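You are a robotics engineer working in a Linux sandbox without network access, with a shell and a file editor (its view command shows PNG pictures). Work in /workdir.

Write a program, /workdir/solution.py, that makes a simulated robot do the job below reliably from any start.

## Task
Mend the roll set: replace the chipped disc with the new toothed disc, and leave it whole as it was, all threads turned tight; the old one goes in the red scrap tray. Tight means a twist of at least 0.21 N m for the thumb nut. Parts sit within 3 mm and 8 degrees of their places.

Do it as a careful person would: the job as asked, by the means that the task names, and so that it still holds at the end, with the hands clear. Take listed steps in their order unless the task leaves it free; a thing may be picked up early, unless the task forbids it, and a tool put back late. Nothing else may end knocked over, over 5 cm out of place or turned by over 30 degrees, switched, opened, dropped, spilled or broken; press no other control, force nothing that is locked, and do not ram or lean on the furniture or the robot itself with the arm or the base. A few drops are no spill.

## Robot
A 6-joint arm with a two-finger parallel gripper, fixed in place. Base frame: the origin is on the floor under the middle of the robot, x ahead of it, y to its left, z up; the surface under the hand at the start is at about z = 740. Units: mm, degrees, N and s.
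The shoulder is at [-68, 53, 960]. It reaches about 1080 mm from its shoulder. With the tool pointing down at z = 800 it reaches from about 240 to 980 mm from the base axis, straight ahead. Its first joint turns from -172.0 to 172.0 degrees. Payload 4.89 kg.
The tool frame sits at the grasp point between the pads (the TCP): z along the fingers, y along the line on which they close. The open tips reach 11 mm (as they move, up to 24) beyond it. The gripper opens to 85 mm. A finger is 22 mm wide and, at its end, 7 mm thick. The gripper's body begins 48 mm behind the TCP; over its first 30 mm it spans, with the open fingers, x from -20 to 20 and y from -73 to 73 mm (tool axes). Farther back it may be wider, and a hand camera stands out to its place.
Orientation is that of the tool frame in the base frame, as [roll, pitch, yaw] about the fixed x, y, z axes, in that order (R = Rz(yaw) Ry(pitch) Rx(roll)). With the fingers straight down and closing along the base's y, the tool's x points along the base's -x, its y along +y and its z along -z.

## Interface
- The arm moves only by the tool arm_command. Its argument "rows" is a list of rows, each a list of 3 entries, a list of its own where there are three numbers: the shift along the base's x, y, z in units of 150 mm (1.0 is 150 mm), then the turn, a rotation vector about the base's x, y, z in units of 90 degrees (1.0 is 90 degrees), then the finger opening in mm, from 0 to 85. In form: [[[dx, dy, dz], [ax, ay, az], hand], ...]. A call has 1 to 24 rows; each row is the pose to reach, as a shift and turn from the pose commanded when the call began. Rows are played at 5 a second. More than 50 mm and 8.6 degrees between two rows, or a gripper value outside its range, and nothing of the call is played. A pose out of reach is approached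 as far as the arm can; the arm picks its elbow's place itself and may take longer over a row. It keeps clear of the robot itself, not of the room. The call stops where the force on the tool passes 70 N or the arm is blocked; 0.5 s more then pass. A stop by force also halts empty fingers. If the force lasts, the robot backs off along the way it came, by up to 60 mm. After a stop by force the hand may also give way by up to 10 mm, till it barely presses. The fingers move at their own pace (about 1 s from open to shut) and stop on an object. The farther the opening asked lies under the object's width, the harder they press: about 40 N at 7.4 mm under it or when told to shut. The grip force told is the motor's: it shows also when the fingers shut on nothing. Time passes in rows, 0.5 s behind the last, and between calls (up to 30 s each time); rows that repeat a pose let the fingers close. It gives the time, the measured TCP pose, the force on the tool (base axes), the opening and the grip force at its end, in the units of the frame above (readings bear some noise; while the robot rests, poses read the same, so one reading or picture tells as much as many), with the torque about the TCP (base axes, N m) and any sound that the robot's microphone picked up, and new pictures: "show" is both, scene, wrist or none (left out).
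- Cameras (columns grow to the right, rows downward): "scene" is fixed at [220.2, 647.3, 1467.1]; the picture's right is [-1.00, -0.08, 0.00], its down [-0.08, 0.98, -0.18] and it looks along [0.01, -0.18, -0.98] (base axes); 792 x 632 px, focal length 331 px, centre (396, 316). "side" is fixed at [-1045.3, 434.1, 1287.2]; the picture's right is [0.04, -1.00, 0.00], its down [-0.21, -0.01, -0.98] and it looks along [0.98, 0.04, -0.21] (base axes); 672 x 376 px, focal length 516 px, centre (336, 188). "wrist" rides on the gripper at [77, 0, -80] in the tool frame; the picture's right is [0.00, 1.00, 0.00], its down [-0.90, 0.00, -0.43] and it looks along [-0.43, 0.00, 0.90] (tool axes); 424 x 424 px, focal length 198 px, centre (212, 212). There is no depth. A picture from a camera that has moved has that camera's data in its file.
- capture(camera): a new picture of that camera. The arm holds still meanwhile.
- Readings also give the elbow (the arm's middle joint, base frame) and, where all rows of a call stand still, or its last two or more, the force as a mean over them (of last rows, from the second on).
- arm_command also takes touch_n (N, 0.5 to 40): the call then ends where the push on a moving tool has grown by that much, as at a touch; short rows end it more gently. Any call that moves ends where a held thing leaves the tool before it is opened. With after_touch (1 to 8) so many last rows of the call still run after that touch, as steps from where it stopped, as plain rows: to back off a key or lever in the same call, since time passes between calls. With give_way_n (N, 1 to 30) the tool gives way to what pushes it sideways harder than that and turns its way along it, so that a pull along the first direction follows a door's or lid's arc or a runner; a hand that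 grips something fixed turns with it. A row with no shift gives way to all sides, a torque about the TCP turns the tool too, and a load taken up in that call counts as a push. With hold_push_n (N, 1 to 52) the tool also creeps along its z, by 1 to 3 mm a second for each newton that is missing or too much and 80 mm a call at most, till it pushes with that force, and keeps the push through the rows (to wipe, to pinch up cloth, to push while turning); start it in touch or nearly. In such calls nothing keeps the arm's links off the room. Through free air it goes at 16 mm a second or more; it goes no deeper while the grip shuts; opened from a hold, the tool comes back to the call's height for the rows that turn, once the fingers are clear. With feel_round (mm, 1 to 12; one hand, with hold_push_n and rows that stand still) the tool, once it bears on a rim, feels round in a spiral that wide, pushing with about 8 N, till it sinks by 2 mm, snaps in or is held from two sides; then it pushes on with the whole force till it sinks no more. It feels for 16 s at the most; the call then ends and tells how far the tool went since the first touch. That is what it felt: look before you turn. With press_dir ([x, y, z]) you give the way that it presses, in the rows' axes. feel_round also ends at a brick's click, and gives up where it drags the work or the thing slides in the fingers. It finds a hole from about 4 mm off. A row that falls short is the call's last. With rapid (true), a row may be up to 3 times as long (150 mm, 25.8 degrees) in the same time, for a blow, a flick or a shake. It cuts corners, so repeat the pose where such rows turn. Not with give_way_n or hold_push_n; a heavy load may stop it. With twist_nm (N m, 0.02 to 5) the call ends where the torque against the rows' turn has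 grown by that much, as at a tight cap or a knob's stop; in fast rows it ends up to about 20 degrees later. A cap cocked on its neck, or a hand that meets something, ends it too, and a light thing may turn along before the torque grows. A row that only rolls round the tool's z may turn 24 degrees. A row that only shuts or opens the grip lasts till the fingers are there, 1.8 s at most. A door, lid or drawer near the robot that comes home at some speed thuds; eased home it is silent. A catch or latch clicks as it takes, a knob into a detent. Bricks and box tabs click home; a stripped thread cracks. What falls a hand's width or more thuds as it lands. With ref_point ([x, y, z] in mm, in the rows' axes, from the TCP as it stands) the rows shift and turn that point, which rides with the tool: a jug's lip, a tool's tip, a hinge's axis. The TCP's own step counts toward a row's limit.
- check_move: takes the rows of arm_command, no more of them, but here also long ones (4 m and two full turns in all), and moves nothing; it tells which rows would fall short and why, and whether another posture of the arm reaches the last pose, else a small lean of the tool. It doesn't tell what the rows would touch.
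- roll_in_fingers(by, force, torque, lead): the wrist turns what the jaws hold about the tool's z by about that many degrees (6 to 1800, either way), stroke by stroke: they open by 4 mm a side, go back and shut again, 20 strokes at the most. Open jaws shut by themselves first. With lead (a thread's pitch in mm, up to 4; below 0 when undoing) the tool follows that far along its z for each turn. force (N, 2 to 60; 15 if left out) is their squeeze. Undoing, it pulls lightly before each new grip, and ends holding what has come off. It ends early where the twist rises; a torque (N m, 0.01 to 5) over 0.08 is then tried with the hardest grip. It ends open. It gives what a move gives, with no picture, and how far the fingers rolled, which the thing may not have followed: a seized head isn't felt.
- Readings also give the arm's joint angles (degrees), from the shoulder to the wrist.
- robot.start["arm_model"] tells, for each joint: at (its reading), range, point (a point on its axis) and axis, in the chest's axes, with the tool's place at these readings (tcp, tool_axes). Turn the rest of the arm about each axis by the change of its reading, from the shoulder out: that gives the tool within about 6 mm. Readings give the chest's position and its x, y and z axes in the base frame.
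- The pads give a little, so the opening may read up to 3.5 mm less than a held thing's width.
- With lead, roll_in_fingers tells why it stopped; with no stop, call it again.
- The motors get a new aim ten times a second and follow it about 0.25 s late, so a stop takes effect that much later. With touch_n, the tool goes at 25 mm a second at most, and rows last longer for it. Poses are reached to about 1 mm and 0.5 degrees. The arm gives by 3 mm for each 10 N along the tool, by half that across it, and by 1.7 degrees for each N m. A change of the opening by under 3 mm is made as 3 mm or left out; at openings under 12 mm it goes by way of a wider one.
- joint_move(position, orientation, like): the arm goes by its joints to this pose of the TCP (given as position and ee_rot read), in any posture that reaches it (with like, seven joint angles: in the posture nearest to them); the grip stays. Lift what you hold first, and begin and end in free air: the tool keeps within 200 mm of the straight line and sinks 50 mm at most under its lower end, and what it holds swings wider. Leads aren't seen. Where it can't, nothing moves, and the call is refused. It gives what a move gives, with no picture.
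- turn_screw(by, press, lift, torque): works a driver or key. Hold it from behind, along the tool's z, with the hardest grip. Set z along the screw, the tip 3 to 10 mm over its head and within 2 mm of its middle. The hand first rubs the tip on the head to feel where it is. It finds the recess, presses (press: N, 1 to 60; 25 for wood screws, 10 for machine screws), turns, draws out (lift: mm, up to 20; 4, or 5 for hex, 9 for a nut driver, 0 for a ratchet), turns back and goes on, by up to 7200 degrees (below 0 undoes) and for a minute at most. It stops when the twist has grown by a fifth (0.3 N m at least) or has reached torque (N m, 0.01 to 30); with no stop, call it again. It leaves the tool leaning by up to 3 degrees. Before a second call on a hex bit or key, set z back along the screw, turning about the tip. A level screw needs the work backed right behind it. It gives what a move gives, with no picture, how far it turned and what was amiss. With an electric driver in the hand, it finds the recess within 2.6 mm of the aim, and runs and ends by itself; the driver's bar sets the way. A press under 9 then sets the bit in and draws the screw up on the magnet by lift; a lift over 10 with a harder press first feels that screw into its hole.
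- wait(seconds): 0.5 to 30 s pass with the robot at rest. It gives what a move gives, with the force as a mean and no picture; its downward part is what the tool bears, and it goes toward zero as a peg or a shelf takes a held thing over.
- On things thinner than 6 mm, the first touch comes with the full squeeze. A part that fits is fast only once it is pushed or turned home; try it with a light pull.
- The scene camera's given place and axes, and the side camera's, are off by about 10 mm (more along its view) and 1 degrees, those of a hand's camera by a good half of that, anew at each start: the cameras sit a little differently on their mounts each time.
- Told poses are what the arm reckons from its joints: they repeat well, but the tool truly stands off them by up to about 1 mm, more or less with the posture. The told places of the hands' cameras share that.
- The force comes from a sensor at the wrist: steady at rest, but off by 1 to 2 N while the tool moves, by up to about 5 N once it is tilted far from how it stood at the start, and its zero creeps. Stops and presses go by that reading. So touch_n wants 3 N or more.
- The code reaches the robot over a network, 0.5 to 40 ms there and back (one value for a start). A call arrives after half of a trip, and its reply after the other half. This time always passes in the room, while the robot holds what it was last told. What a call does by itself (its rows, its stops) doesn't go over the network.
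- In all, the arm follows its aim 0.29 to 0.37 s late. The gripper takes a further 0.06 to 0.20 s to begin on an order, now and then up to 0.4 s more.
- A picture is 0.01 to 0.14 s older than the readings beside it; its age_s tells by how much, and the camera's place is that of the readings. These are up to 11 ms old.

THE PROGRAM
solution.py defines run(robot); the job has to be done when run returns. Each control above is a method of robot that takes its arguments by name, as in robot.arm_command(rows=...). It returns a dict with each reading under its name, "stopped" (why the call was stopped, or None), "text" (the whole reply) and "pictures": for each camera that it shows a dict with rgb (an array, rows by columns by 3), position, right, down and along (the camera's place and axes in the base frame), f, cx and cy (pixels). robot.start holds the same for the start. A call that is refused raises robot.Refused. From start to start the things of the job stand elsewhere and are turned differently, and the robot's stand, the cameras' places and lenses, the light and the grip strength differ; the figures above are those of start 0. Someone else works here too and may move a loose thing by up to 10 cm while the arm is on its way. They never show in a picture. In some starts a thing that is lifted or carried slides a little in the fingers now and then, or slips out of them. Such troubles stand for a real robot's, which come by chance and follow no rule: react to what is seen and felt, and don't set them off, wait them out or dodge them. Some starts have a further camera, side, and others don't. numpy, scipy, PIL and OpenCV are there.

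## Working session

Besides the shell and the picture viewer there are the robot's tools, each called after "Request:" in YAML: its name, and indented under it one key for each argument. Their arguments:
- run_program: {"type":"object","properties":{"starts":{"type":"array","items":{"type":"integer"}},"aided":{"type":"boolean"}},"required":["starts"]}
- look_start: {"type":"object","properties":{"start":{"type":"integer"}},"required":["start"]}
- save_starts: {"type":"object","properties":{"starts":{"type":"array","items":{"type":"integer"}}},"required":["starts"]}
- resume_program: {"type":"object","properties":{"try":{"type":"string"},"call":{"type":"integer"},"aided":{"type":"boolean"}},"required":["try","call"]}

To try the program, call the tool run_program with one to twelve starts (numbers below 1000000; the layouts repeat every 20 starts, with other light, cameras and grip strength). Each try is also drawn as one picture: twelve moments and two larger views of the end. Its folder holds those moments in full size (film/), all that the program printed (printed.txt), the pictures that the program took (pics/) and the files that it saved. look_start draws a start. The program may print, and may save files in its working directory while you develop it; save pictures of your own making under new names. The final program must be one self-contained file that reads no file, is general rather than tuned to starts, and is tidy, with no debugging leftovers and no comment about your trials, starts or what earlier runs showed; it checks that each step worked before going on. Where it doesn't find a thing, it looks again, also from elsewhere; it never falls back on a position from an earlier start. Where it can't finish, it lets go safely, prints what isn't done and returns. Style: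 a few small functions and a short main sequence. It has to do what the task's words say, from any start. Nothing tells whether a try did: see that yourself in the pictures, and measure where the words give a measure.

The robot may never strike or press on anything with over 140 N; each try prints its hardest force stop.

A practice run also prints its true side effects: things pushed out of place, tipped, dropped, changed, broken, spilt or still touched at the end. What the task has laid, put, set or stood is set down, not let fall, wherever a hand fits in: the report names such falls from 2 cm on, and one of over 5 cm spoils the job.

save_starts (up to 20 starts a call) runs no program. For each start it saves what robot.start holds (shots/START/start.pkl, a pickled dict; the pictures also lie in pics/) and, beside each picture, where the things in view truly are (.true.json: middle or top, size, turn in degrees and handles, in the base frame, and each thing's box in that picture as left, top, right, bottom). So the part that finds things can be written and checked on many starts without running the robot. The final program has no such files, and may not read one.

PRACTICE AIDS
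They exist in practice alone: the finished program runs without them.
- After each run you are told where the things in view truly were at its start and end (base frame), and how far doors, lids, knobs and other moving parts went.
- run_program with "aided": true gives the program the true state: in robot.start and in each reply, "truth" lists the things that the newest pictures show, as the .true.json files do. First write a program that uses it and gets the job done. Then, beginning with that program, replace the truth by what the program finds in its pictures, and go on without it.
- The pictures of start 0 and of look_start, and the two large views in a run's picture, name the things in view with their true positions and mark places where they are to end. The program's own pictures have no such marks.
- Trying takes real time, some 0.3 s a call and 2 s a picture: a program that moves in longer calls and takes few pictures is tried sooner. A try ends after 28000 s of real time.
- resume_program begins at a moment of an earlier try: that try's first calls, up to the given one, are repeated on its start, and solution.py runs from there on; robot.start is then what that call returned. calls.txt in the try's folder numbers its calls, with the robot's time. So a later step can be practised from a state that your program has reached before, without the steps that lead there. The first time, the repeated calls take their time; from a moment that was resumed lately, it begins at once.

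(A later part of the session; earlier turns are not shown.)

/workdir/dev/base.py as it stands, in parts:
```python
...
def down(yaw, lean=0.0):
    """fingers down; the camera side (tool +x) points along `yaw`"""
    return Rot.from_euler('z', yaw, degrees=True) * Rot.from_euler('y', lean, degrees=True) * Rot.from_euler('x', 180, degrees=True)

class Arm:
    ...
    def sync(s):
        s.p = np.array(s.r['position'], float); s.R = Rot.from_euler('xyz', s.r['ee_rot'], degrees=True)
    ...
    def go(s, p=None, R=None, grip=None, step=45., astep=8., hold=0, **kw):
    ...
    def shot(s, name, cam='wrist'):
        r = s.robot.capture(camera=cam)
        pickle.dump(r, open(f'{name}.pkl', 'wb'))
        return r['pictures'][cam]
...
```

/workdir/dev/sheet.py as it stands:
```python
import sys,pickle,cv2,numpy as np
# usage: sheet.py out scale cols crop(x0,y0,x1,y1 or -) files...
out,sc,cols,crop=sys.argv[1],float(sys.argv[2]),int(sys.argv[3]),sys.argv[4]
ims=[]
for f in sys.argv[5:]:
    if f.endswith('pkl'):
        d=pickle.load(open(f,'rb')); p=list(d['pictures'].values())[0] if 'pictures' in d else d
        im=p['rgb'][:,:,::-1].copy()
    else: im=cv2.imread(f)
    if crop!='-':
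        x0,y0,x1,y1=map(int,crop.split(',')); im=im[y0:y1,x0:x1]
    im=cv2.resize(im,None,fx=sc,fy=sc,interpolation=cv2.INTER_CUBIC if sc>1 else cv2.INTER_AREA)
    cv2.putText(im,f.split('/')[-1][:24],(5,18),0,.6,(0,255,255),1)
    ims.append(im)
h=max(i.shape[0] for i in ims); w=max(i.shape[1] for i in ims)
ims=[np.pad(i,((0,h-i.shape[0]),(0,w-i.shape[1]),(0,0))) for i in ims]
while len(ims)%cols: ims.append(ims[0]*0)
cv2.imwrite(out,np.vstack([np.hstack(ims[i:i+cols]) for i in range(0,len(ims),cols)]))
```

Request:
run_program:
  starts: [2]
  aided: true

```text
start 2: the program ran to its end; ended at 78 s after 62 calls; force stops 0; side effects: none; picture: runs/003_start2/film.png
truly, at the start (base frame, mm): roll frame middle [357.0, 520.0, 792.0], turned 14.0 degrees; drive gear middle [338.0, 516.0, 761.0], turned 14.0 degrees; drive gear middle [377.0, 525.0, 761.0], turned 24.0 degrees; toothed disc middle [338.0, 516.0, 771.0], turned 14.0 degrees; spacing collar middle [338.0, 516.0, 781.0], turned 14.0 degrees; toothed disc middle [322.0, 716.0, 745.0], turned 43.0 degrees; toothed disc middle [338.0, 516.0, 791.0], turned 14.0 degrees; bearing plate middle [357.0, 520.0, 810.0], turned 14.0 degrees; hand crank middle [344.0, 489.0, 842.0], turned 14.0 degrees; thumb nut middle [284.0, 502.0, 814.0], turned 14.0 degrees; thumb nut middle [431.0, 538.0, 814.0], turned 14.0 degrees; chipped disc middle [377.0, 525.0, 781.0], turned 24.0 degrees; red scrap tray top [617.0, 263.0, 744.0], turned -10.0 degrees
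truly, at the end (base frame, mm): roll frame middle [357.0, 520.0, 792.0], turned 14.0 degrees; drive gear middle [338.0, 516.0, 761.0], turned 14.0 degrees; drive gear middle [377.0, 525.0, 761.0], turned 24.0 degrees; toothed disc middle [338.0, 516.0, 771.0], turned 14.0 degrees; spacing collar middle [377.0, 525.0, 771.0], turned 24.0 degrees; spacing collar middle [338.0, 516.0, 781.0], turned 14.0 degrees; toothed disc middle [276.0, 672.0, 745.0], turned 43.0 degrees; toothed disc middle [338.0, 516.0, 791.0], turned 14.0 degrees; bearing plate middle [357.0, 520.0, 810.0], turned 14.0 degrees; hand crank middle [344.0, 489.0, 842.0], turned 14.0 degrees; thumb nut middle [284.0, 502.0, 814.0], turned 14.0 degrees; thumb nut middle [431.0, 538.0, 814.0], turned 14.0 degrees; chipped disc middle [377.0, 525.0, 781.0], turned 24.0 degrees; red scrap tray top [617.0, 263.0, 744.0], turned -10.0 degrees; leaflet middle [533.0, 829.0, 873.0], turned -48.0 degrees
md [250.  600.4 761.4] rot [-180.0, 0.1, -134.9] F [0.1, 0.3, 0.4] T [-0.04, 0.03, 0.0] w 48.1 0.1 J [60.2, 37.2, 0.0, 101.6, 138.9, 90.1, 15.1] STOP None
 t 61.5 p [249.7, 600.1, 774.5] cmd [250. 600. 775.] rot [-180.0, 0.1, -134.9] F [0.5, -0.1, -0.6] T [0.0, 0.05, -0.03] w 48.1 0.1 J [60.2, 35.9, 0.0, 101.4, 137.4, 90.1, 15.1] STOP None
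touch 40 t 65.1 p [249.7, 600.4, 762.5] cmd [249.7 600.4 762.5] rot [-180.0, 0.1, -134.9] F [0.1, 0.4, 0.2] T [-0.04, 0.0, -0.01] w 40.0 0.0 J [60.2, 37.1, 0.0, 101.6, 138.8, 90.1, 15.1] STOP stopped in row 9: the force on the tool changed by as much as was asked; the commanded pose now lies on the row's line, as far along as the tool got
 t 66.2 p [249.7, 600.4, 762.5] cmd [249.7 600.4 762.5] rot [-180.0, 0.1, -134.9] F [0.0, 0.2, 0.3] T [-0.04, 0.01, 0.0] w 40.0 0.1 J [60.2, 37.1, 0.0, 101.6, 138.8, 90.1, 15.1] STOP None
 t 67.0 p [249.9, 599.5, 775.1] cmd [250. 600. 775.] rot [-180.0, 0.1, -134.9] F [0.3, 0.2, -0.4] T [-0.02, 0.05, 0.0] w 40.0 0.0 J [60.2, 35.7, 0.0, 101.6, 137.4, 90.1, 15.1] STOP None
touch 28 t 70.6 p [249.8, 599.3, 763.8] cmd [249.8 599.3 763.8] rot [-180.0, 0.1, -134.9] F [-0.1, 0.2, 0.4] T [-0.06, -0.01, 0.0] w 28.1 0.0 J [60.1, 36.9, 0.0, 101.8, 138.8, 90.1, 15.1] STOP stopped in row 8: the force on the tool changed by as much as was asked; the commanded pose now lies on the row's line, as far along as the tool got
 t 71.6 p [249.8, 599.4, 763.8] cmd [249.8 599.3 763.8] rot [-180.0, 0.1, -134.9] F [-0.1, -0.1, 0.2] T [-0.01, -0.01, 0.01] w 28.1 0.0 J [60.2, 36.9, 0.0, 101.8, 138.8, 90.1, 15.1] STOP None
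 t 72.4 p [249.9, 600.4, 774.9] cmd [250. 600. 775.] rot [-180.0, 0.2, -134.9] F [-0.1, 0.2, -0.5] T [-0.02, -0.02, -0.02] w 28.1 0.0 J [60.2, 35.8, 0.0, 101.4, 137.4, 90.1, 15.1] STOP None
touch 0 t 76.1 p [249.9, 600.5, 764.0] cmd [249.9 600.5 764. ] rot [-180.0, 0.1, -134.9] F [-0.1, 0.5, 0.4] T [-0.07, -0.03, 0.02] w 0.0 32.2 J [60.2, 36.9, 0.0, 101.6, 138.7, 90.1, 15.1] STOP stopped in row 8: the force on the tool changed by as much as was asked; the commanded pose now lies on the row's line, as far along as the tool got
 t 77.1 p [249.9, 600.6, 764.0] cmd [249.9 600.5 764. ] rot [-180.0, 0.2, -134.9] F [-0.1, 0.0, 0.1] T [-0.02, -0.02, 0.01] w 0.0 32.2 J [60.2, 36.9, 0.0, 101.6, 138.7, 90.1, 15.1] STOP None
 t 78.0 p [249.8, 599.4, 774.8] cmd [250. 600. 775.] rot [-180.0, 0.2, -134.9] F [0.1, 0.1, -0.4] T [0.0, 0.02, -0.02] w 0.0 32.1 J [60.1, 35.7, 0.0, 101.7, 137.6, 90.1, 15.0] STOP None
```

```bash
cd /workdir; R=runs/003_start2; grep touch $R/printed.txt | cut -c1-150; python3 dev/sheet.py v/a.jpg 3 3 106,106,318,318 $R/{b,d,e,f,g,h}.pkl;  python3 dev/sheet.py v/b.jpg 1 4 - $R/{i,w70,w55,w48,w40,w30,w20,w0}.pkl
```

```text
touch 85 t 47.7 p [250.1, 599.8, 750.8] cmd [250.1 599.8 750.8] rot [-180.0, 0.0, -134.9] F [0.1, 0.2, 1.0] T [-0.03, 0.02, 0.01] w 85.3 0.4 J [60.1, 
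touch 60 t 53.8 p [250.1, 599.9, 758.9] cmd [250.1 599.9 758.9] rot [-180.0, 0.0, -134.9] F [-0.1, 0.1, 0.7] T [0.0, -0.02, 0.0] w 60.1 0.1 J [60.2, 3
touch 48 t 59.6 p [250.0, 600.4, 761.4] cmd [250.  600.4 761.4] rot [-180.0, 0.1, -134.9] F [0.0, 0.4, 0.7] T [-0.06, 0.02, -0.01] w 48.1 0.2 J [60.2,
touch 40 t 65.1 p [249.7, 600.4, 762.5] cmd [249.7 600.4 762.5] rot [-180.0, 0.1, -134.9] F [0.1, 0.4, 0.2] T [-0.04, 0.0, -0.01] w 40.0 0.0 J [60.2, 
touch 28 t 70.6 p [249.8, 599.3, 763.8] cmd [249.8 599.3 763.8] rot [-180.0, 0.1, -134.9] F [-0.1, 0.2, 0.4] T [-0.06, -0.01, 0.0] w 28.1 0.0 J [60.1,
touch 0 t 76.1 p [249.9, 600.5, 764.0] cmd [249.9 600.5 764. ] rot [-180.0, 0.1, -134.9] F [-0.1, 0.5, 0.4] T [-0.07, -0.03, 0.02] w 0.0 32.2 J [60.2,
```

View /workdir/v/a.jpg

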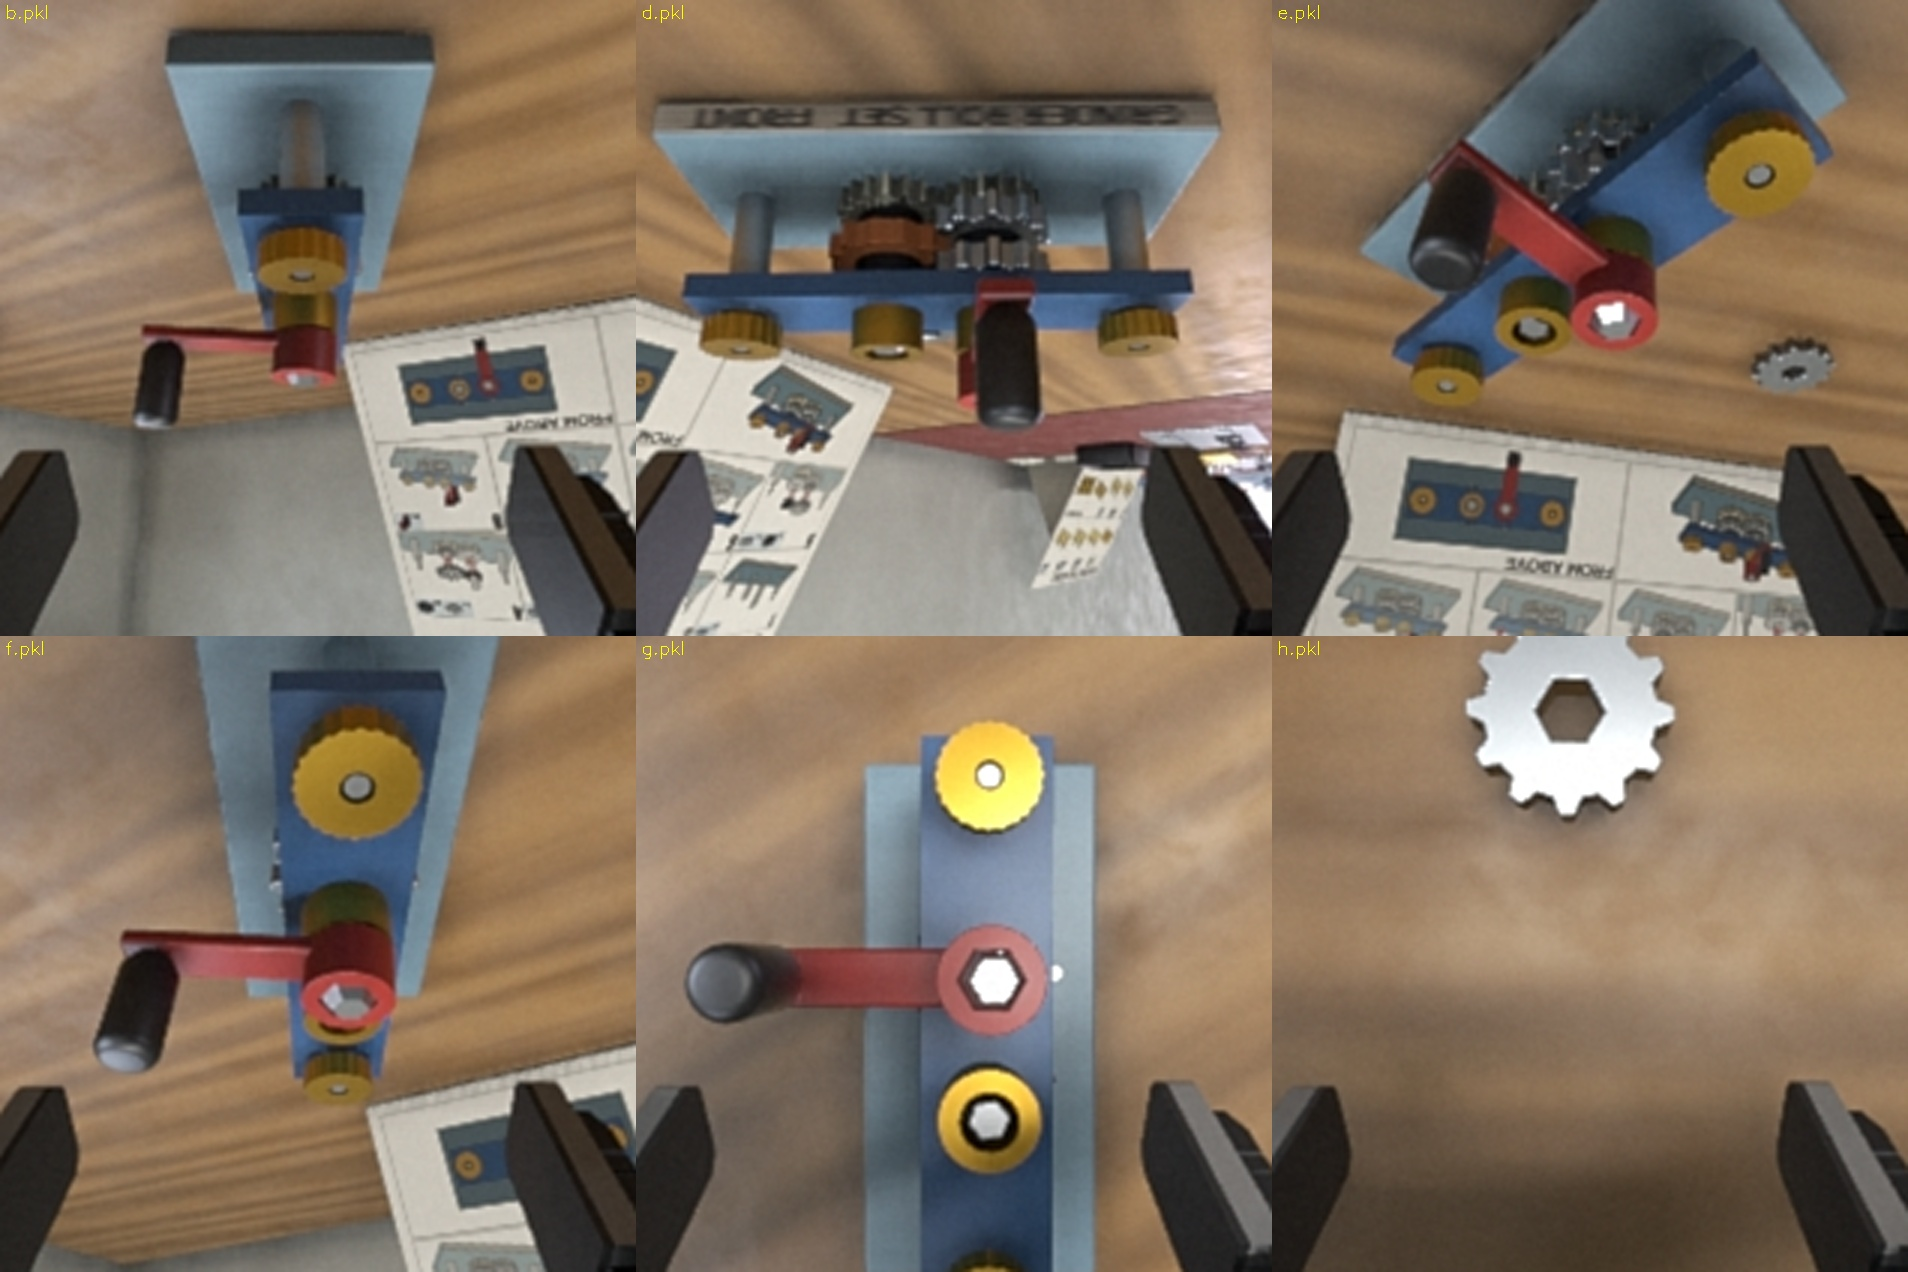

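View /workdir/v/b.jpg

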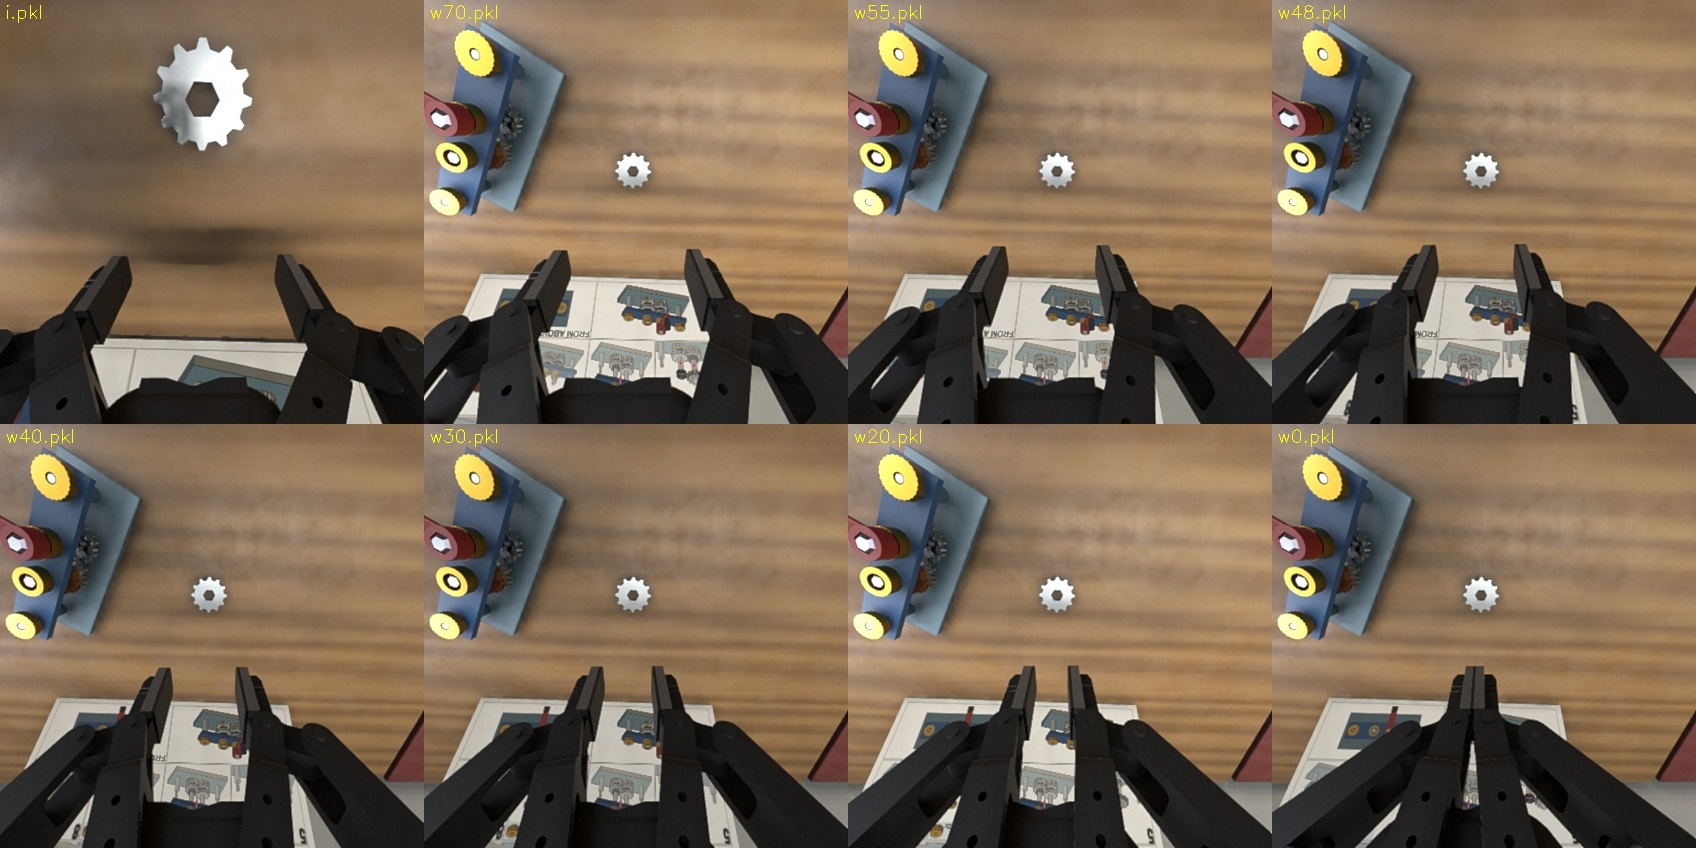

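```bash
cd /workdir; cat > dev/ortho.py <<'EOF'
import pickle,cv2,numpy as np,json
ims=[]
for s in range(20):
    d=pickle.load(open(f'shots/{s}/start.pkl','rb')); p=d['pictures']['scene']
    X,Y=np.meshgrid(np.arange(-200,1200,4.),np.arange(1200,-200,-4.))
    P=np.stack([X,Y,X*0+740],-1)-p['position']
    z=P@p['along']; u=p['cx']+p['f']*(P@p['right'])/z; v=p['cy']+p['f']*(P@p['down'])/z
    u[z<0]=-9
    im=cv2.remap(p['rgb'][:,:,::-1].copy(),u.astype('f4'),v.astype('f4'),cv2.INTER_LINEAR)
    px=lambda x,y:(int((x+200)/4),int((1200-y)/4))
    for r in (300,500,700,900): cv2.circle(im,px(0,0),r//4,(255,255,0),1)
    cv2.circle(im,px(*d['position'][:2]),4,(0,255,255),-1)
    cv2.putText(im,str(s),(10,30),0,1,(0,255,255),2); ims.append(im)
cv2.imwrite('v/a.jpg',np.vstack([np.hstack(ims[i:i+5]) for i in range(0,20,5)]))
EOF
python3 dev/ortho.py
```

```text
(no output)
```

View /workdir/v/a.jpg

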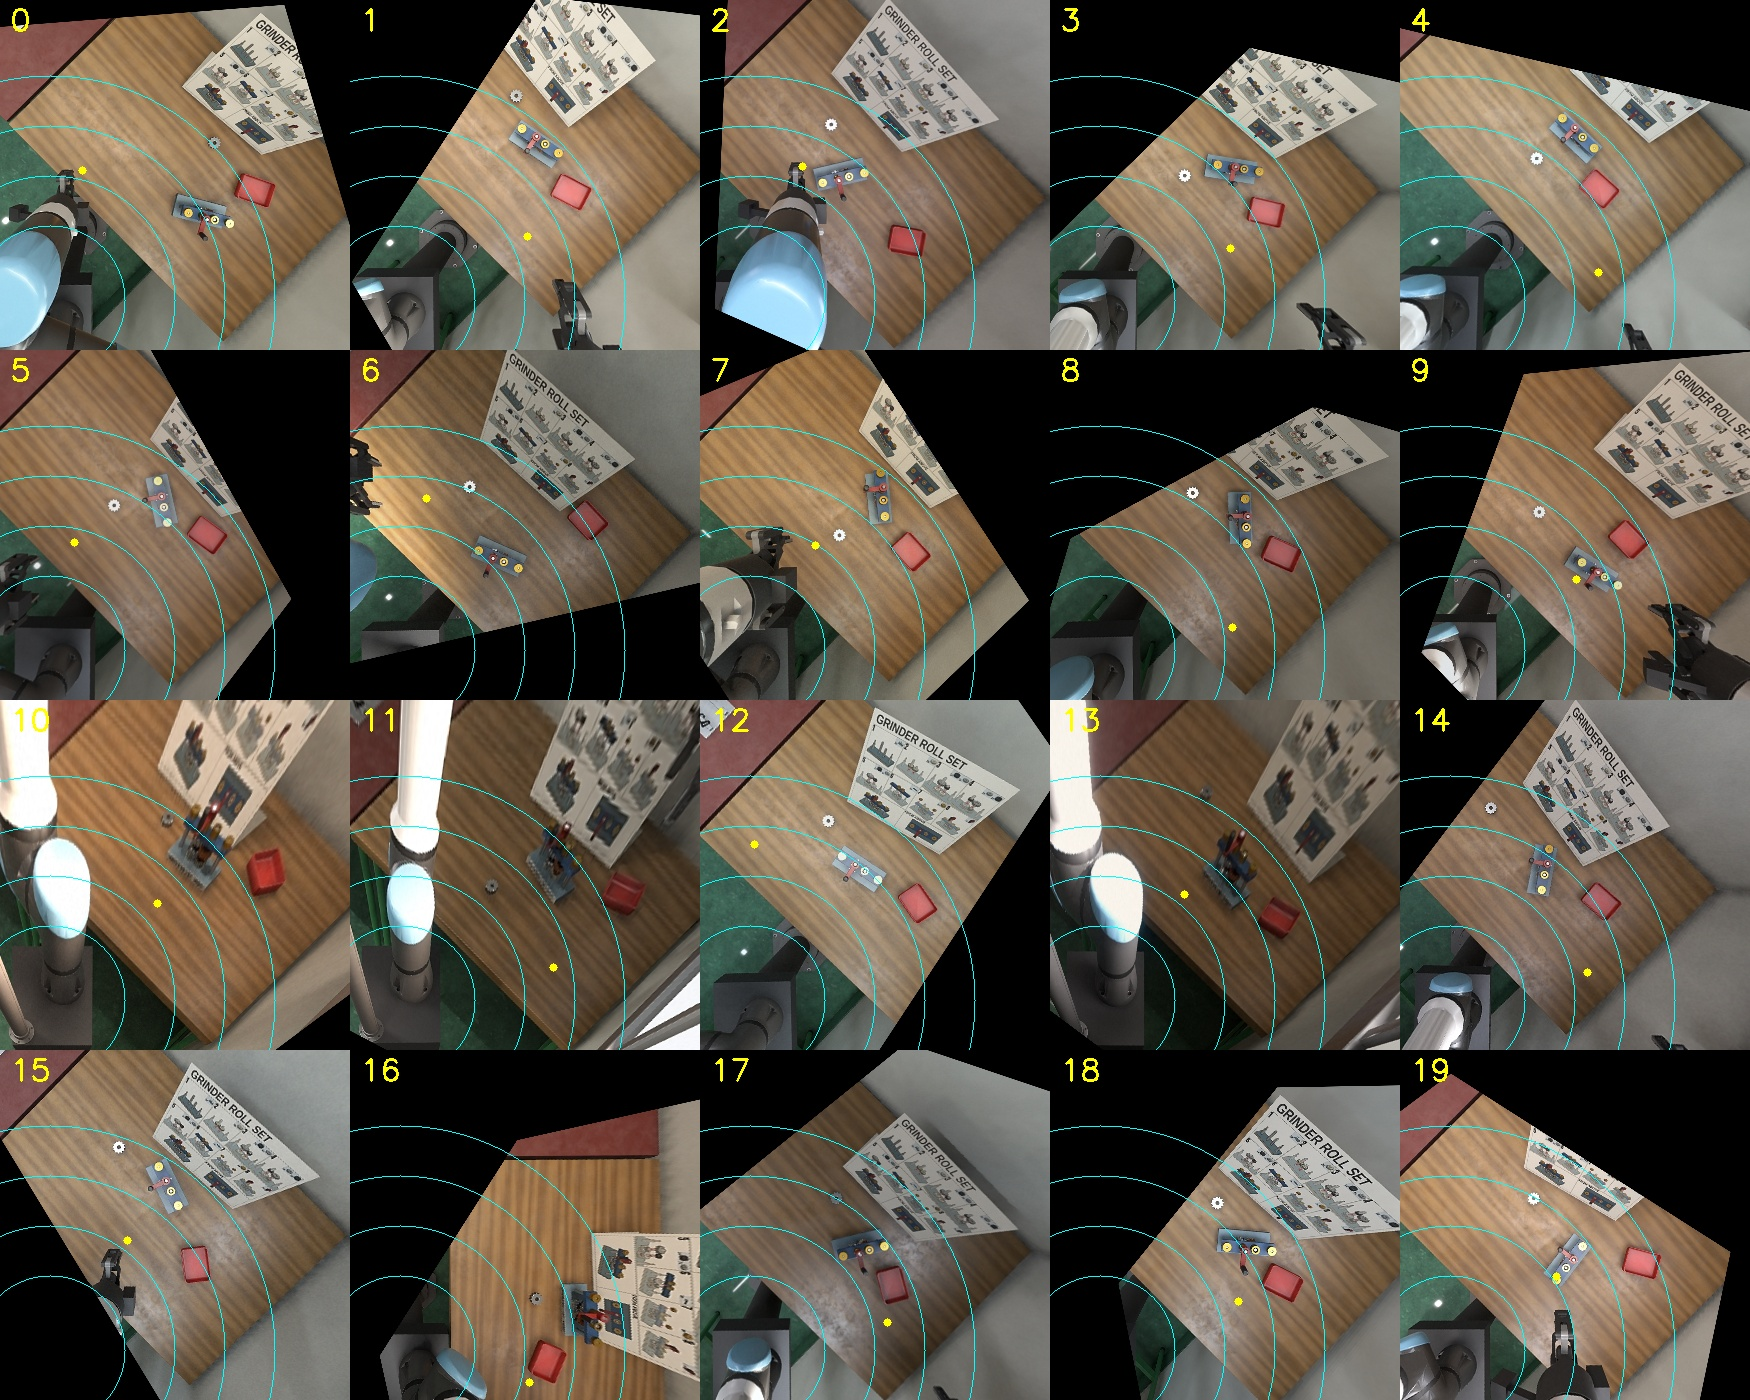

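```bash
cd /workdir; cat >> dev/base.py <<'EOF'
    def call(s, name, **kw):
        s.r = getattr(s.robot, name)(**kw); s.sync()
        print(name, kw, '|', ' '.join(l for l in s.r['text'].split('\n') if not l.startswith(('chest', 'elbow', 'truth'))))
        return s.r
    def log(s, tag=''):
        r = s.r
        extra = {k: v for k, v in r.items() if k not in ('t','position','ee_rot','wrist_force','ft_torque','width','grasp_force','joint angles','stopped','text','pictures','elbow','chest position','chest axes','truth','arm_model')}
        print(tag, 't', r['t'], 'p', r['position'], 'rot', r['ee_rot'], 'F', r['wrist_force'], 'T', r['ft_torque'], 'w', r['width'], r['grasp_force'], 'J7', r['joint angles'][-1], (r['stopped'] or '')[:70], extra or '')
def tip(w): return float(np.interp(w, [0, 20, 28, 40, 48, 60, 85], [24, 24.1, 23.8, 22.5, 21.4, 18.9, 10.8]))
def truth(r, *names):
    for t in r.get('truth', []):
        if any(n in t['name'] for n in names): print('   TRUE', t['name'], t.get('centre'), t['yaw'], t.get('tilt'), t.get('foot_top_z'))
C = np.array([357.4, 520.2, 0]); Y = 13.8
def F(u, v, z): return C + Rot.from_euler('z', Y, degrees=True).apply([u, v, z])
EOF
cat > dev/e3.py <<'EOF'
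def run(robot):
    a = Arm(robot)
    a.go(F(-20, 0, 950), down(180+Y+90), 45); a.log()
    a.go(F(-20, 0, 890)); 
    a.go(F(-20, 0, 828+24), step=10, touch_n=5); a.log('down')
    a.shot('a')
    a.go(grip=15, hold=4); a.log('grip'); a.shot('b')
    a.go(F(-20, 0, 890), step=5); a.log('lift'); a.shot('c')
    a.go(F(-20, 0, 930)); a.call('wait', seconds=0.5); truth(robot.capture(camera='wrist'), 'crank')
    a.go([400, 380, 930]); a.go([400, 380, 785]); a.log()
    a.go([400, 380, 760], step=2, touch_n=4); a.log('set')
    a.go(grip=45, hold=3); a.log(); a.shot('d')
    a.go([400, 380, 930]); truth(robot.capture(camera='wrist'), 'crank'); a.shot('e')
    for k, u in enumerate((-76, 76)):
        a.go(F(u, 0, 930), down(180+Y), 45)
        a.go(F(u, 0, 860))
        a.go(F(u, 0, 809+23.7), step=10, touch_n=5); a.log('down'); a.shot(f'f{k}')
        for i in range(5):
            r = a.call('roll_in_fingers', by=-1800, lead=-1.5, force=30)
            truth(robot.capture(camera='wrist'), 'nut')
            if r['grasp_force'] > 5: break
        a.grip = 20
        a.go(a.p + [0, 0, 30], step=5); a.log('lift'); a.shot(f'g{k}')
        a.go(F(u, 0, 930), down(180+Y))
        x, y = 470, 300 + 80 * k
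        a.go([x, y, 930]); a.go([x, y, 780]); a.log()
        a.go([x, y, 760], step=2, touch_n=4); a.log('set')
        a.go(grip=45, hold=3); a.log(); a.shot(f'h{k}')
        a.go([x, y, 930]); truth(robot.capture(camera='wrist'), 'nut')
EOF
cat dev/base.py dev/e3.py > solution.py
```

```text
(no output)
```

Request:
run_program:
  starts: [2]
  aided: true

```text
start 2: the program ran to its end; ended at 633 s after 65 calls; force stops 0; side effects: none; picture: runs/004_start2/film.png
truly, at the start (base frame, mm): roll frame middle [357.0, 520.0, 792.0], turned 14.0 degrees; drive gear middle [338.0, 516.0, 761.0], turned 14.0 degrees; drive gear middle [377.0, 525.0, 761.0], turned 24.0 degrees; toothed disc middle [338.0, 516.0, 771.0], turned 14.0 degrees; spacing collar middle [338.0, 516.0, 781.0], turned 14.0 degrees; toothed disc middle [322.0, 716.0, 745.0], turned 43.0 degrees; toothed disc middle [338.0, 516.0, 791.0], turned 14.0 degrees; bearing plate middle [357.0, 520.0, 810.0], turned 14.0 degrees; hand crank middle [344.0, 489.0, 842.0], turned 14.0 degrees; thumb nut middle [284.0, 502.0, 814.0], turned 14.0 degrees; thumb nut middle [431.0, 538.0, 814.0], turned 14.0 degrees; chipped disc middle [377.0, 525.0, 781.0], turned 24.0 degrees; red scrap tray top [617.0, 263.0, 744.0], turned -10.0 degrees
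truly, at the end (base frame, mm): roll frame middle [357.0, 520.0, 792.0], turned 14.0 degrees; drive gear middle [338.0, 515.0, 761.0], turned 14.0 degrees; drive gear middle [377.0, 525.0, 761.0], turned 24.0 degrees; toothed disc middle [338.0, 515.0, 771.0], turned 14.0 degrees; spacing collar middle [338.0, 515.0, 781.0], turned 14.0 degrees; toothed disc middle [322.0, 716.0, 745.0], turned 43.0 degrees; toothed disc middle [338.0, 515.0, 791.0], turned 14.0 degrees; bearing plate middle [357.0, 520.0, 810.0], turned 14.0 degrees; hand crank middle [406.0, 354.0, 760.0], turned 14.0 degrees; thumb nut middle [284.0, 502.0, 821.0], turned -115.0 degrees; thumb nut middle [470.0, 380.0, 747.0], turned -166.0 degrees; chipped disc middle [377.0, 525.0, 781.0], turned 24.0 degrees; red scrap tray top [617.0, 263.0, 744.0], turned -10.0 degrees; scrap tray middle [617.0, 263.0, 752.0], turned -10.0 degrees
1 position: [431.7, 537.8, 840.3] ee_rot: [-179.9, 0.0, 13.5] wrist_force: [-0.2, 0.3, -1.3] mean force: [-0.04, 0.15, -0.95] ft_torque: [-0.03, -0.04, 0.01] width: 44.7 grasp_force: 0.1 joint angles: [43.5, 32.3, 0.0, 94.9, 127.3, 89.9, -150.0] fingers rolled: -720.0 strokes: 5
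   TRUE thumb nut [284.0, 502.0, 821.0] -115.0 0 [814.0, 828.0]
   TRUE thumb nut [431.0, 538.0, 820.0] -167.0 0 [813.0, 827.0]
roll_in_fingers {'by': -1800, 'lead': -1.5, 'force': 30} | t: 598.6 position: [432.0, 538.1, 843.3] ee_rot: [179.9, 0.2, 13.5] wrist_force: [0.0, 0.1, -0.7] mean force: [-0.05, 0.08, -0.68] ft_torque: [-0.03, 0.0, -0.02] width: 44.7 grasp_force: 0.1 joint angles: [43.5, 32.2, 0.0, 94.4, 126.4, 90.0, -150.0] fingers rolled: -720.0 strokes: 5
   TRUE thumb nut [284.0, 502.0, 821.0] -115.0 0 [814.0, 828.0]
   TRUE thumb nut [431.0, 538.0, 821.0] -166.0 0 [814.0, 828.0]
roll_in_fingers {'by': -1800, 'lead': -1.5, 'force': 30} | t: 617.1 position: [432.0, 538.0, 849.0] ee_rot: [179.8, 0.1, 13.6] wrist_force: [-0.4, 0.2, -1.8] ft_torque: [-0.04, -0.07, -0.01] width: 29.9 grasp_force: 42.2 joint angles: [43.6, 31.8, 0.0, 94.1, 125.7, 90.1, -150.0] fingers rolled: -180.0 strokes: 2 stopped: it has come off its thread and is still held
   TRUE thumb nut [284.0, 502.0, 821.0] -115.0 0 [814.0, 828.0]
   TRUE thumb nut [432.0, 538.0, 827.0] 14.0 0 [820.0, 835.0]
lift t 619.0 p [431.9, 537.9, 879.2] rot [179.8, 0.1, 13.6] F [-0.2, -0.1, -1.4] T [0.04, 0.0, -0.03] w 29.9 42.1 J7 -150.0  {"joints allow a turn about the tool's z of": [320.0, -20.0]}
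 t 627.1 p [469.7, 380.1, 780.4] rot [179.9, 0.1, -166.0] F [-0.1, 0.2, -0.9] T [-0.02, -0.05, 0.0] w 29.9 41.5 J7 14.9  {"joints allow a turn about the tool's z of": [160.0, -190.0]}
set t 629.4 p [469.6, 379.8, 768.7] rot [179.9, 0.0, -166.0] F [0.2, 0.2, 0.0] T [-0.03, 0.02, 0.02] w 29.9 41.9 J7 14.9 stopped in row 9: the force on the tool changed by as much as was aske {"joints allow a turn about the tool's z of": [160.0, -190.0], 'stopped in row 9': "the force on the tool changed by as much as was asked; the commanded pose now lies on the row's line, as far along as the tool got"}
 t 631.2 p [469.6, 379.9, 768.7] rot [179.9, 0.0, -166.0] F [-0.3, 0.3, -0.3] T [-0.04, -0.02, 0.01] w 44.7 0.1 J7 14.9  {'mean force': [-0.1, 0.18, -0.21], "joints allow a turn about the tool's z of": [160.0, -190.0]}
   TRUE thumb nut [284.0, 502.0, 821.0] -115.0 0 [814.0, 828.0]
   TRUE thumb nut [470.0, 380.0, 747.0] -166.0 0 [740.0, 754.0]
```

```bash
cd /workdir; R=runs/004_start2; cut -c1-420 $R/printed.txt | sed 's/{"joints allow[^}]*}//' | head -42; python3 dev/sheet.py v/b.jpg 1.1 4 - $R/{a,b,c,d,e,f0,g1,h1}.pkl; cat $R/calls.txt | tail -42 | tr '\n' ';'
```

```text
 t 3.3 p [338.4, 515.5, 949.8] rot [179.9, 0.0, -76.0] F [-0.1, 0.3, 0.3] T [-0.09, -0.05, -0.01] w 45.2 0.0 J7 -55.6  
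down t 8.2 p [338.0, 515.9, 852.5] rot [179.9, 0.0, -76.1] F [0.2, 0.1, 0.3] T [-0.04, 0.04, -0.01] w 45.2 0.1 J7 -55.5  
grip t 10.5 p [338.2, 515.9, 852.5] rot [-180.0, 0.0, -76.1] F [0.6, 0.2, 0.1] T [-0.03, -0.03, -0.02] w 26.5 41.8 J7 -55.4  {'mean force': [0.45, 0.01, 0.05], "joints allow a turn about the tool's z of": [230.0, -120.0]}
lift t 12.8 p [337.7, 515.7, 890.1] rot [-180.0, 0.0, -76.1] F [0.2, 0.0, -1.1] T [0.01, 0.01, 0.0] w 26.5 41.6 J7 -55.5  
wait {'seconds': 0.5} | t: 14.7 position: [337.6, 515.3, 929.5] ee_rot: [179.9, 0.0, -76.1] wrist_force: [0.1, 0.1, -0.8] mean force: [0.25, 0.2, -0.98] ft_torque: [0.01, 0.03, -0.01] width: 26.5 grasp_force: 41.5 joint angles: [48.4, 17.6, 0.0, 101.9, 119.5, 90.0, -55.5]
   TRUE hand crank [344.0, 489.0, 920.0] 14.0 3 [898.0, 942.0]
 t 17.6 p [400.1, 380.1, 785.6] rot [-180.0, 0.0, -76.1] F [0.0, 0.1, -0.5] T [0.0, 0.0, 0.02] w 26.5 41.6 J7 -71.0  
set t 20.4 p [400.0, 380.5, 768.4] rot [179.9, -0.1, -76.1] F [1.0, 0.1, 0.7] T [-0.07, 0.07, 0.04] w 26.5 41.8 J7 -70.9 stopped in row 12: the force on the tool changed by as much as was ask 
 t 22.2 p [400.0, 380.5, 768.4] rot [-180.0, -0.1, -76.1] F [0.6, 0.3, 0.4] T [-0.03, 0.1, 0.02] w 45.5 0.1 J7 -70.9  {'mean force': [0.33, 0.22, 0.41], "joints allow a turn about the tool's z of": [240.0, -100.0]}
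   TRUE hand crank [406.0, 354.0, 760.0] 14.0 0 [740.0, 780.0]
down t 29.6 p [284.1, 502.0, 833.0] rot [-180.0, 0.3, -166.0] F [0.3, 0.5, 0.4] T [-0.08, 0.03, 0.0] w 45.2 0.2 J7 38.0  
roll_in_fingers {'by': -1800, 'lead': -1.5, 'force': 30} | t: 100.0 position: [284.2, 502.2, 837.3] ee_rot: [-179.6, 0.6, 24.1] wrist_force: [0.0, -0.3, -0.3] mean force: [0.22, -0.17, -0.28] ft_torque: [0.06, -0.01, 0.0] width: 44.7 grasp_force: 0.1 joint angles: [51.5, 21.4, 0.0, 113.2, 134.3, 89.3, -152.6] fingers rolled: -910.0 strokes: 6
   TRUE thumb nut [284.0, 502.0, 817.0] -156.0 0 [810.0, 824.0]
   TRUE thumb nut [431.0, 538.0, 814.0] 14.0 0 [807.0, 821.0]
roll_in_fingers {'by': -1800, 'lead': -1.5, 'force': 30} | t: 165.8 position: [284.0, 502.6, 840.4] ee_rot: [178.9, 0.6, 24.3] wrist_force: [0.5, -0.1, -0.2] mean force: [0.61, 0.0, -0.44] ft_torque: [0.01, 0.09, -0.02] width: 44.7 grasp_force: 0.0 joint angles: [52.2, 21.5, 0.0, 112.2, 132.7, 90.7, -152.1] fingers rolled: -720.0 strokes: 5
   TRUE thumb nut [284.0, 502.0, 820.0] -155.0 0 [813.0, 827.0]
   TRUE thumb nut [431.0, 538.0, 814.0] 14.0 0 [807.0, 821.0]
roll_in_fingers {'by': -1800, 'lead': -1.5, 'force': 30} | t: 233.9 position: [284.1, 502.7, 843.4] ee_rot: [179.2, 0.0, 24.3] wrist_force: [0.4, 0.2, 0.3] mean force: [0.48, 0.46, 0.05] ft_torque: [0.01, 0.04, 0.01] width: 44.7 grasp_force: 0.0 joint angles: [52.2, 21.0, 0.0, 112.6, 133.2, 90.7, -152.1] fingers rolled: -720.0 strokes: 5
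   TRUE thumb nut [283.0, 502.0, 821.0] -154.0 0 [814.0, 828.0]
   TRUE thumb nut [431.0, 538.0, 814.0] 14.0 0 [807.0, 821.0]
roll_in_fingers {'by': -1800, 'lead': -1.5, 'force': 30} | t: 293.6 position: [283.8, 502.4, 843.7] ee_rot: [-179.4, -0.3, -127.2] wrist_force: [0.6, 0.1, -0.3] mean force: [0.5, 0.23, -0.32] ft_torque: [-0.02, 0.09, -0.02] width: 44.7 grasp_force: 0.1 joint angles: [52.2, 20.9, 0.0, 112.7, 133.3, 90.6, -0.6] fingers rolled: -197.0 strokes: 6 stopped: it turns too hard, or the strokes slip, at about 0.62 N m
   TRUE thumb nut [283.0, 502.0, 821.0] -157.0 0 [814.0, 828.0]
   TRUE thumb nut [431.0, 538.0, 814.0] 14.0 0 [807.0, 821.0]
roll_in_fingers {'by': -1800, 'lead': -1.5, 'force': 30} | t: 375.7 position: [283.4, 502.8, 846.0] ee_rot: [-179.9, -0.5, -69.3] wrist_force: [0.7, 0.2, 0.1] mean force: [0.29, 0.28, 0.06] ft_torque: [-0.03, 0.09, 0.01] width: 45.2 grasp_force: 0.0 joint angles: [52.1, 20.7, 0.0, 112.7, 133.3, 90.4, -58.6] fingers rolled: -418.0 strokes: 9
   TRUE thumb nut [284.0, 502.0, 821.0] -115.0 0 [814.0, 828.0]
   TRUE thumb nut [431.0, 538.0, 814.0] 14.0 0 [807.0, 821.0]
lift t 376.9 p [283.7, 503.0, 865.5] rot [-179.8, -0.4, -69.3] F [0.3, 0.1, -0.9] T [0.01, 0.03, -0.01] w 20.3 0.1 J7 -58.6 stopped in row 5: the held thing left the tool; the commanded pose is  
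 t 383.8 p [470.0, 300.4, 779.8] rot [-179.9, -0.1, -166.2] F [0.3, 0.2, -0.2] T [-0.03, 0.05, 0.03] w 20.0 0.1 J7 7.2  
set t 386.3 p [470.3, 300.3, 764.2] rot [-179.9, 0.0, -166.2] F [0.1, 0.3, 0.3] T [-0.04, 0.06, 0.02] w 20.3 0.1 J7 7.2 stopped in row 10: the force on the tool changed by as much as was ask 
 t 388.1 p [470.3, 300.3, 764.2] rot [-179.9, 0.0, -166.2] F [0.4, 0.1, -0.1] T [0.0, 0.07, 0.02] w 45.2 0.0 J7 7.2  {'mean force': [0.14, 0.14, 0.01], "joints allow a turn about the tool's z of": [160.0, -180.0]}
   TRUE thumb nut [284.0, 502.0, 821.0] -115.0 0 [814.0, 828.0]
   TRUE thumb nut [431.0, 538.0, 814.0] 14.0 0 [807.0, 821.0]
down t 394.4 p [430.9, 538.3, 832.6] rot [-179.9, 0.0, -166.2] F [0.2, 0.0, -0.3] T [0.01, 0.04, 0.01] w 45.2 0.0 J7 29.8  
roll_in_fingers {'by': -1800, 'lead': -1.5, 'force': 30} | t: 465.4 position: [431.9, 538.1, 836.8] ee_rot: [179.3, 0.4, 13.6] wrist_force: [0.0, 0.1, -1.4] mean force: [0.13, 0.06, -1.2] ft_torque: [-0.02, 0.01, -0.01] width: 44.7 grasp_force: 0.1 joint angles: [43.7, 32.9, 0.0, 94.2, 126.5, 90.4, -149.9] fingers rolled: -900.0 strokes: 6
   TRUE thumb nut [284.0, 502.0, 821.0] -115.0 0 [814.0, 828.0]
   TRUE thumb nut [431.0, 538.0, 817.0] -167.0 0 [810.0, 824.0]
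roll_in_fingers {'by': -1800, 'lead': -1.5, 'force': 30} | t: 531.1 position: [431.7, 537.8, 840.3] ee_rot: [-179.9, 0.0, 13.5] wrist_force: [-0.2, 0.3, -1.3] mean force: [-0.04, 0.15, -0.95] ft_torque: [-0.03, -0.04, 0.01] width: 44.7 grasp_force: 0.1 joint angles: [43.5, 32.3, 0.0, 94.9, 127.3, 89.9, -150.0] fingers rolled: -720.0 strokes: 5
   TRUE thumb nut [284.0, 502.0, 821.0] -115.0 0 [814.0, 828.0]
   TRUE thumb nut [431.0, 538.0, 820.0] -167.0 0 [813.0, 827.0]
roll_in_fingers {'by': -1800, 'lead': -1.5, 'force': 30} | t: 598.6 position: [432.0, 538.1, 843.3] ee_rot: [179.9, 0.2, 13.5] wrist_force: [0.0, 0.1, -0.7] mean force: [-0.05, 0.08, -0.68] ft_torque: [-0.03, 0.0, -0.02] width: 44.7 grasp_force: 0.1 joint angles: [43.5, 32.2, 0.0, 94.4, 126.4, 90.0, -150.0] fingers rolled: -720.0 strokes: 5
   TRUE thumb nut [284.0, 502.0, 821.0] -115.0 0 [814.0, 828.0]
   TRUE thumb nut [431.0, 538.0, 821.0] -166.0 0 [814.0, 828.0]
24 100.0 s roll_in_fingers;25 100.0 s capture;26 165.8 s roll_in_fingers;27 165.8 s capture;28 233.9 s roll_in_fingers;29 234.0 s capture;30 293.6 s roll_in_fingers;31 293.6 s capture;32 375.7 s roll_in_fingers;33 375.7 s capture;34 376.9 s arm_command;35 376.9 s capture;36 380.1 s arm_command;37 382.3 s arm_command;38 383.8 s arm_command;39 386.3 s arm_command;40 388.1 s arm_command;41 388.1 s capture;42 389.6 s arm_command;43 389.6 s capture;44 391.6 s arm_command;45 392.6 s arm_command;46 394.4 s arm_command;47 394.4 s capture;48 465.4 s roll_in_fingers;49 465.4 s capture;50 531.1 s roll_in_fingers;51 531.1 s capture;52 598.6 s roll_in_fingers;53 598.6 s capture;54 617.1 s roll_in_fingers;55 617.1 s capture;56 619.0 s arm_command;57 619.0 s capture;58 624.2 s arm_command;59 625.7 s arm_command;60 627.1 s arm_command;61 629.4 s arm_command;62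 631.2 s arm_command;63 631.2 s capture;64 632.7 s arm_command;65 632.7 s capture;
```

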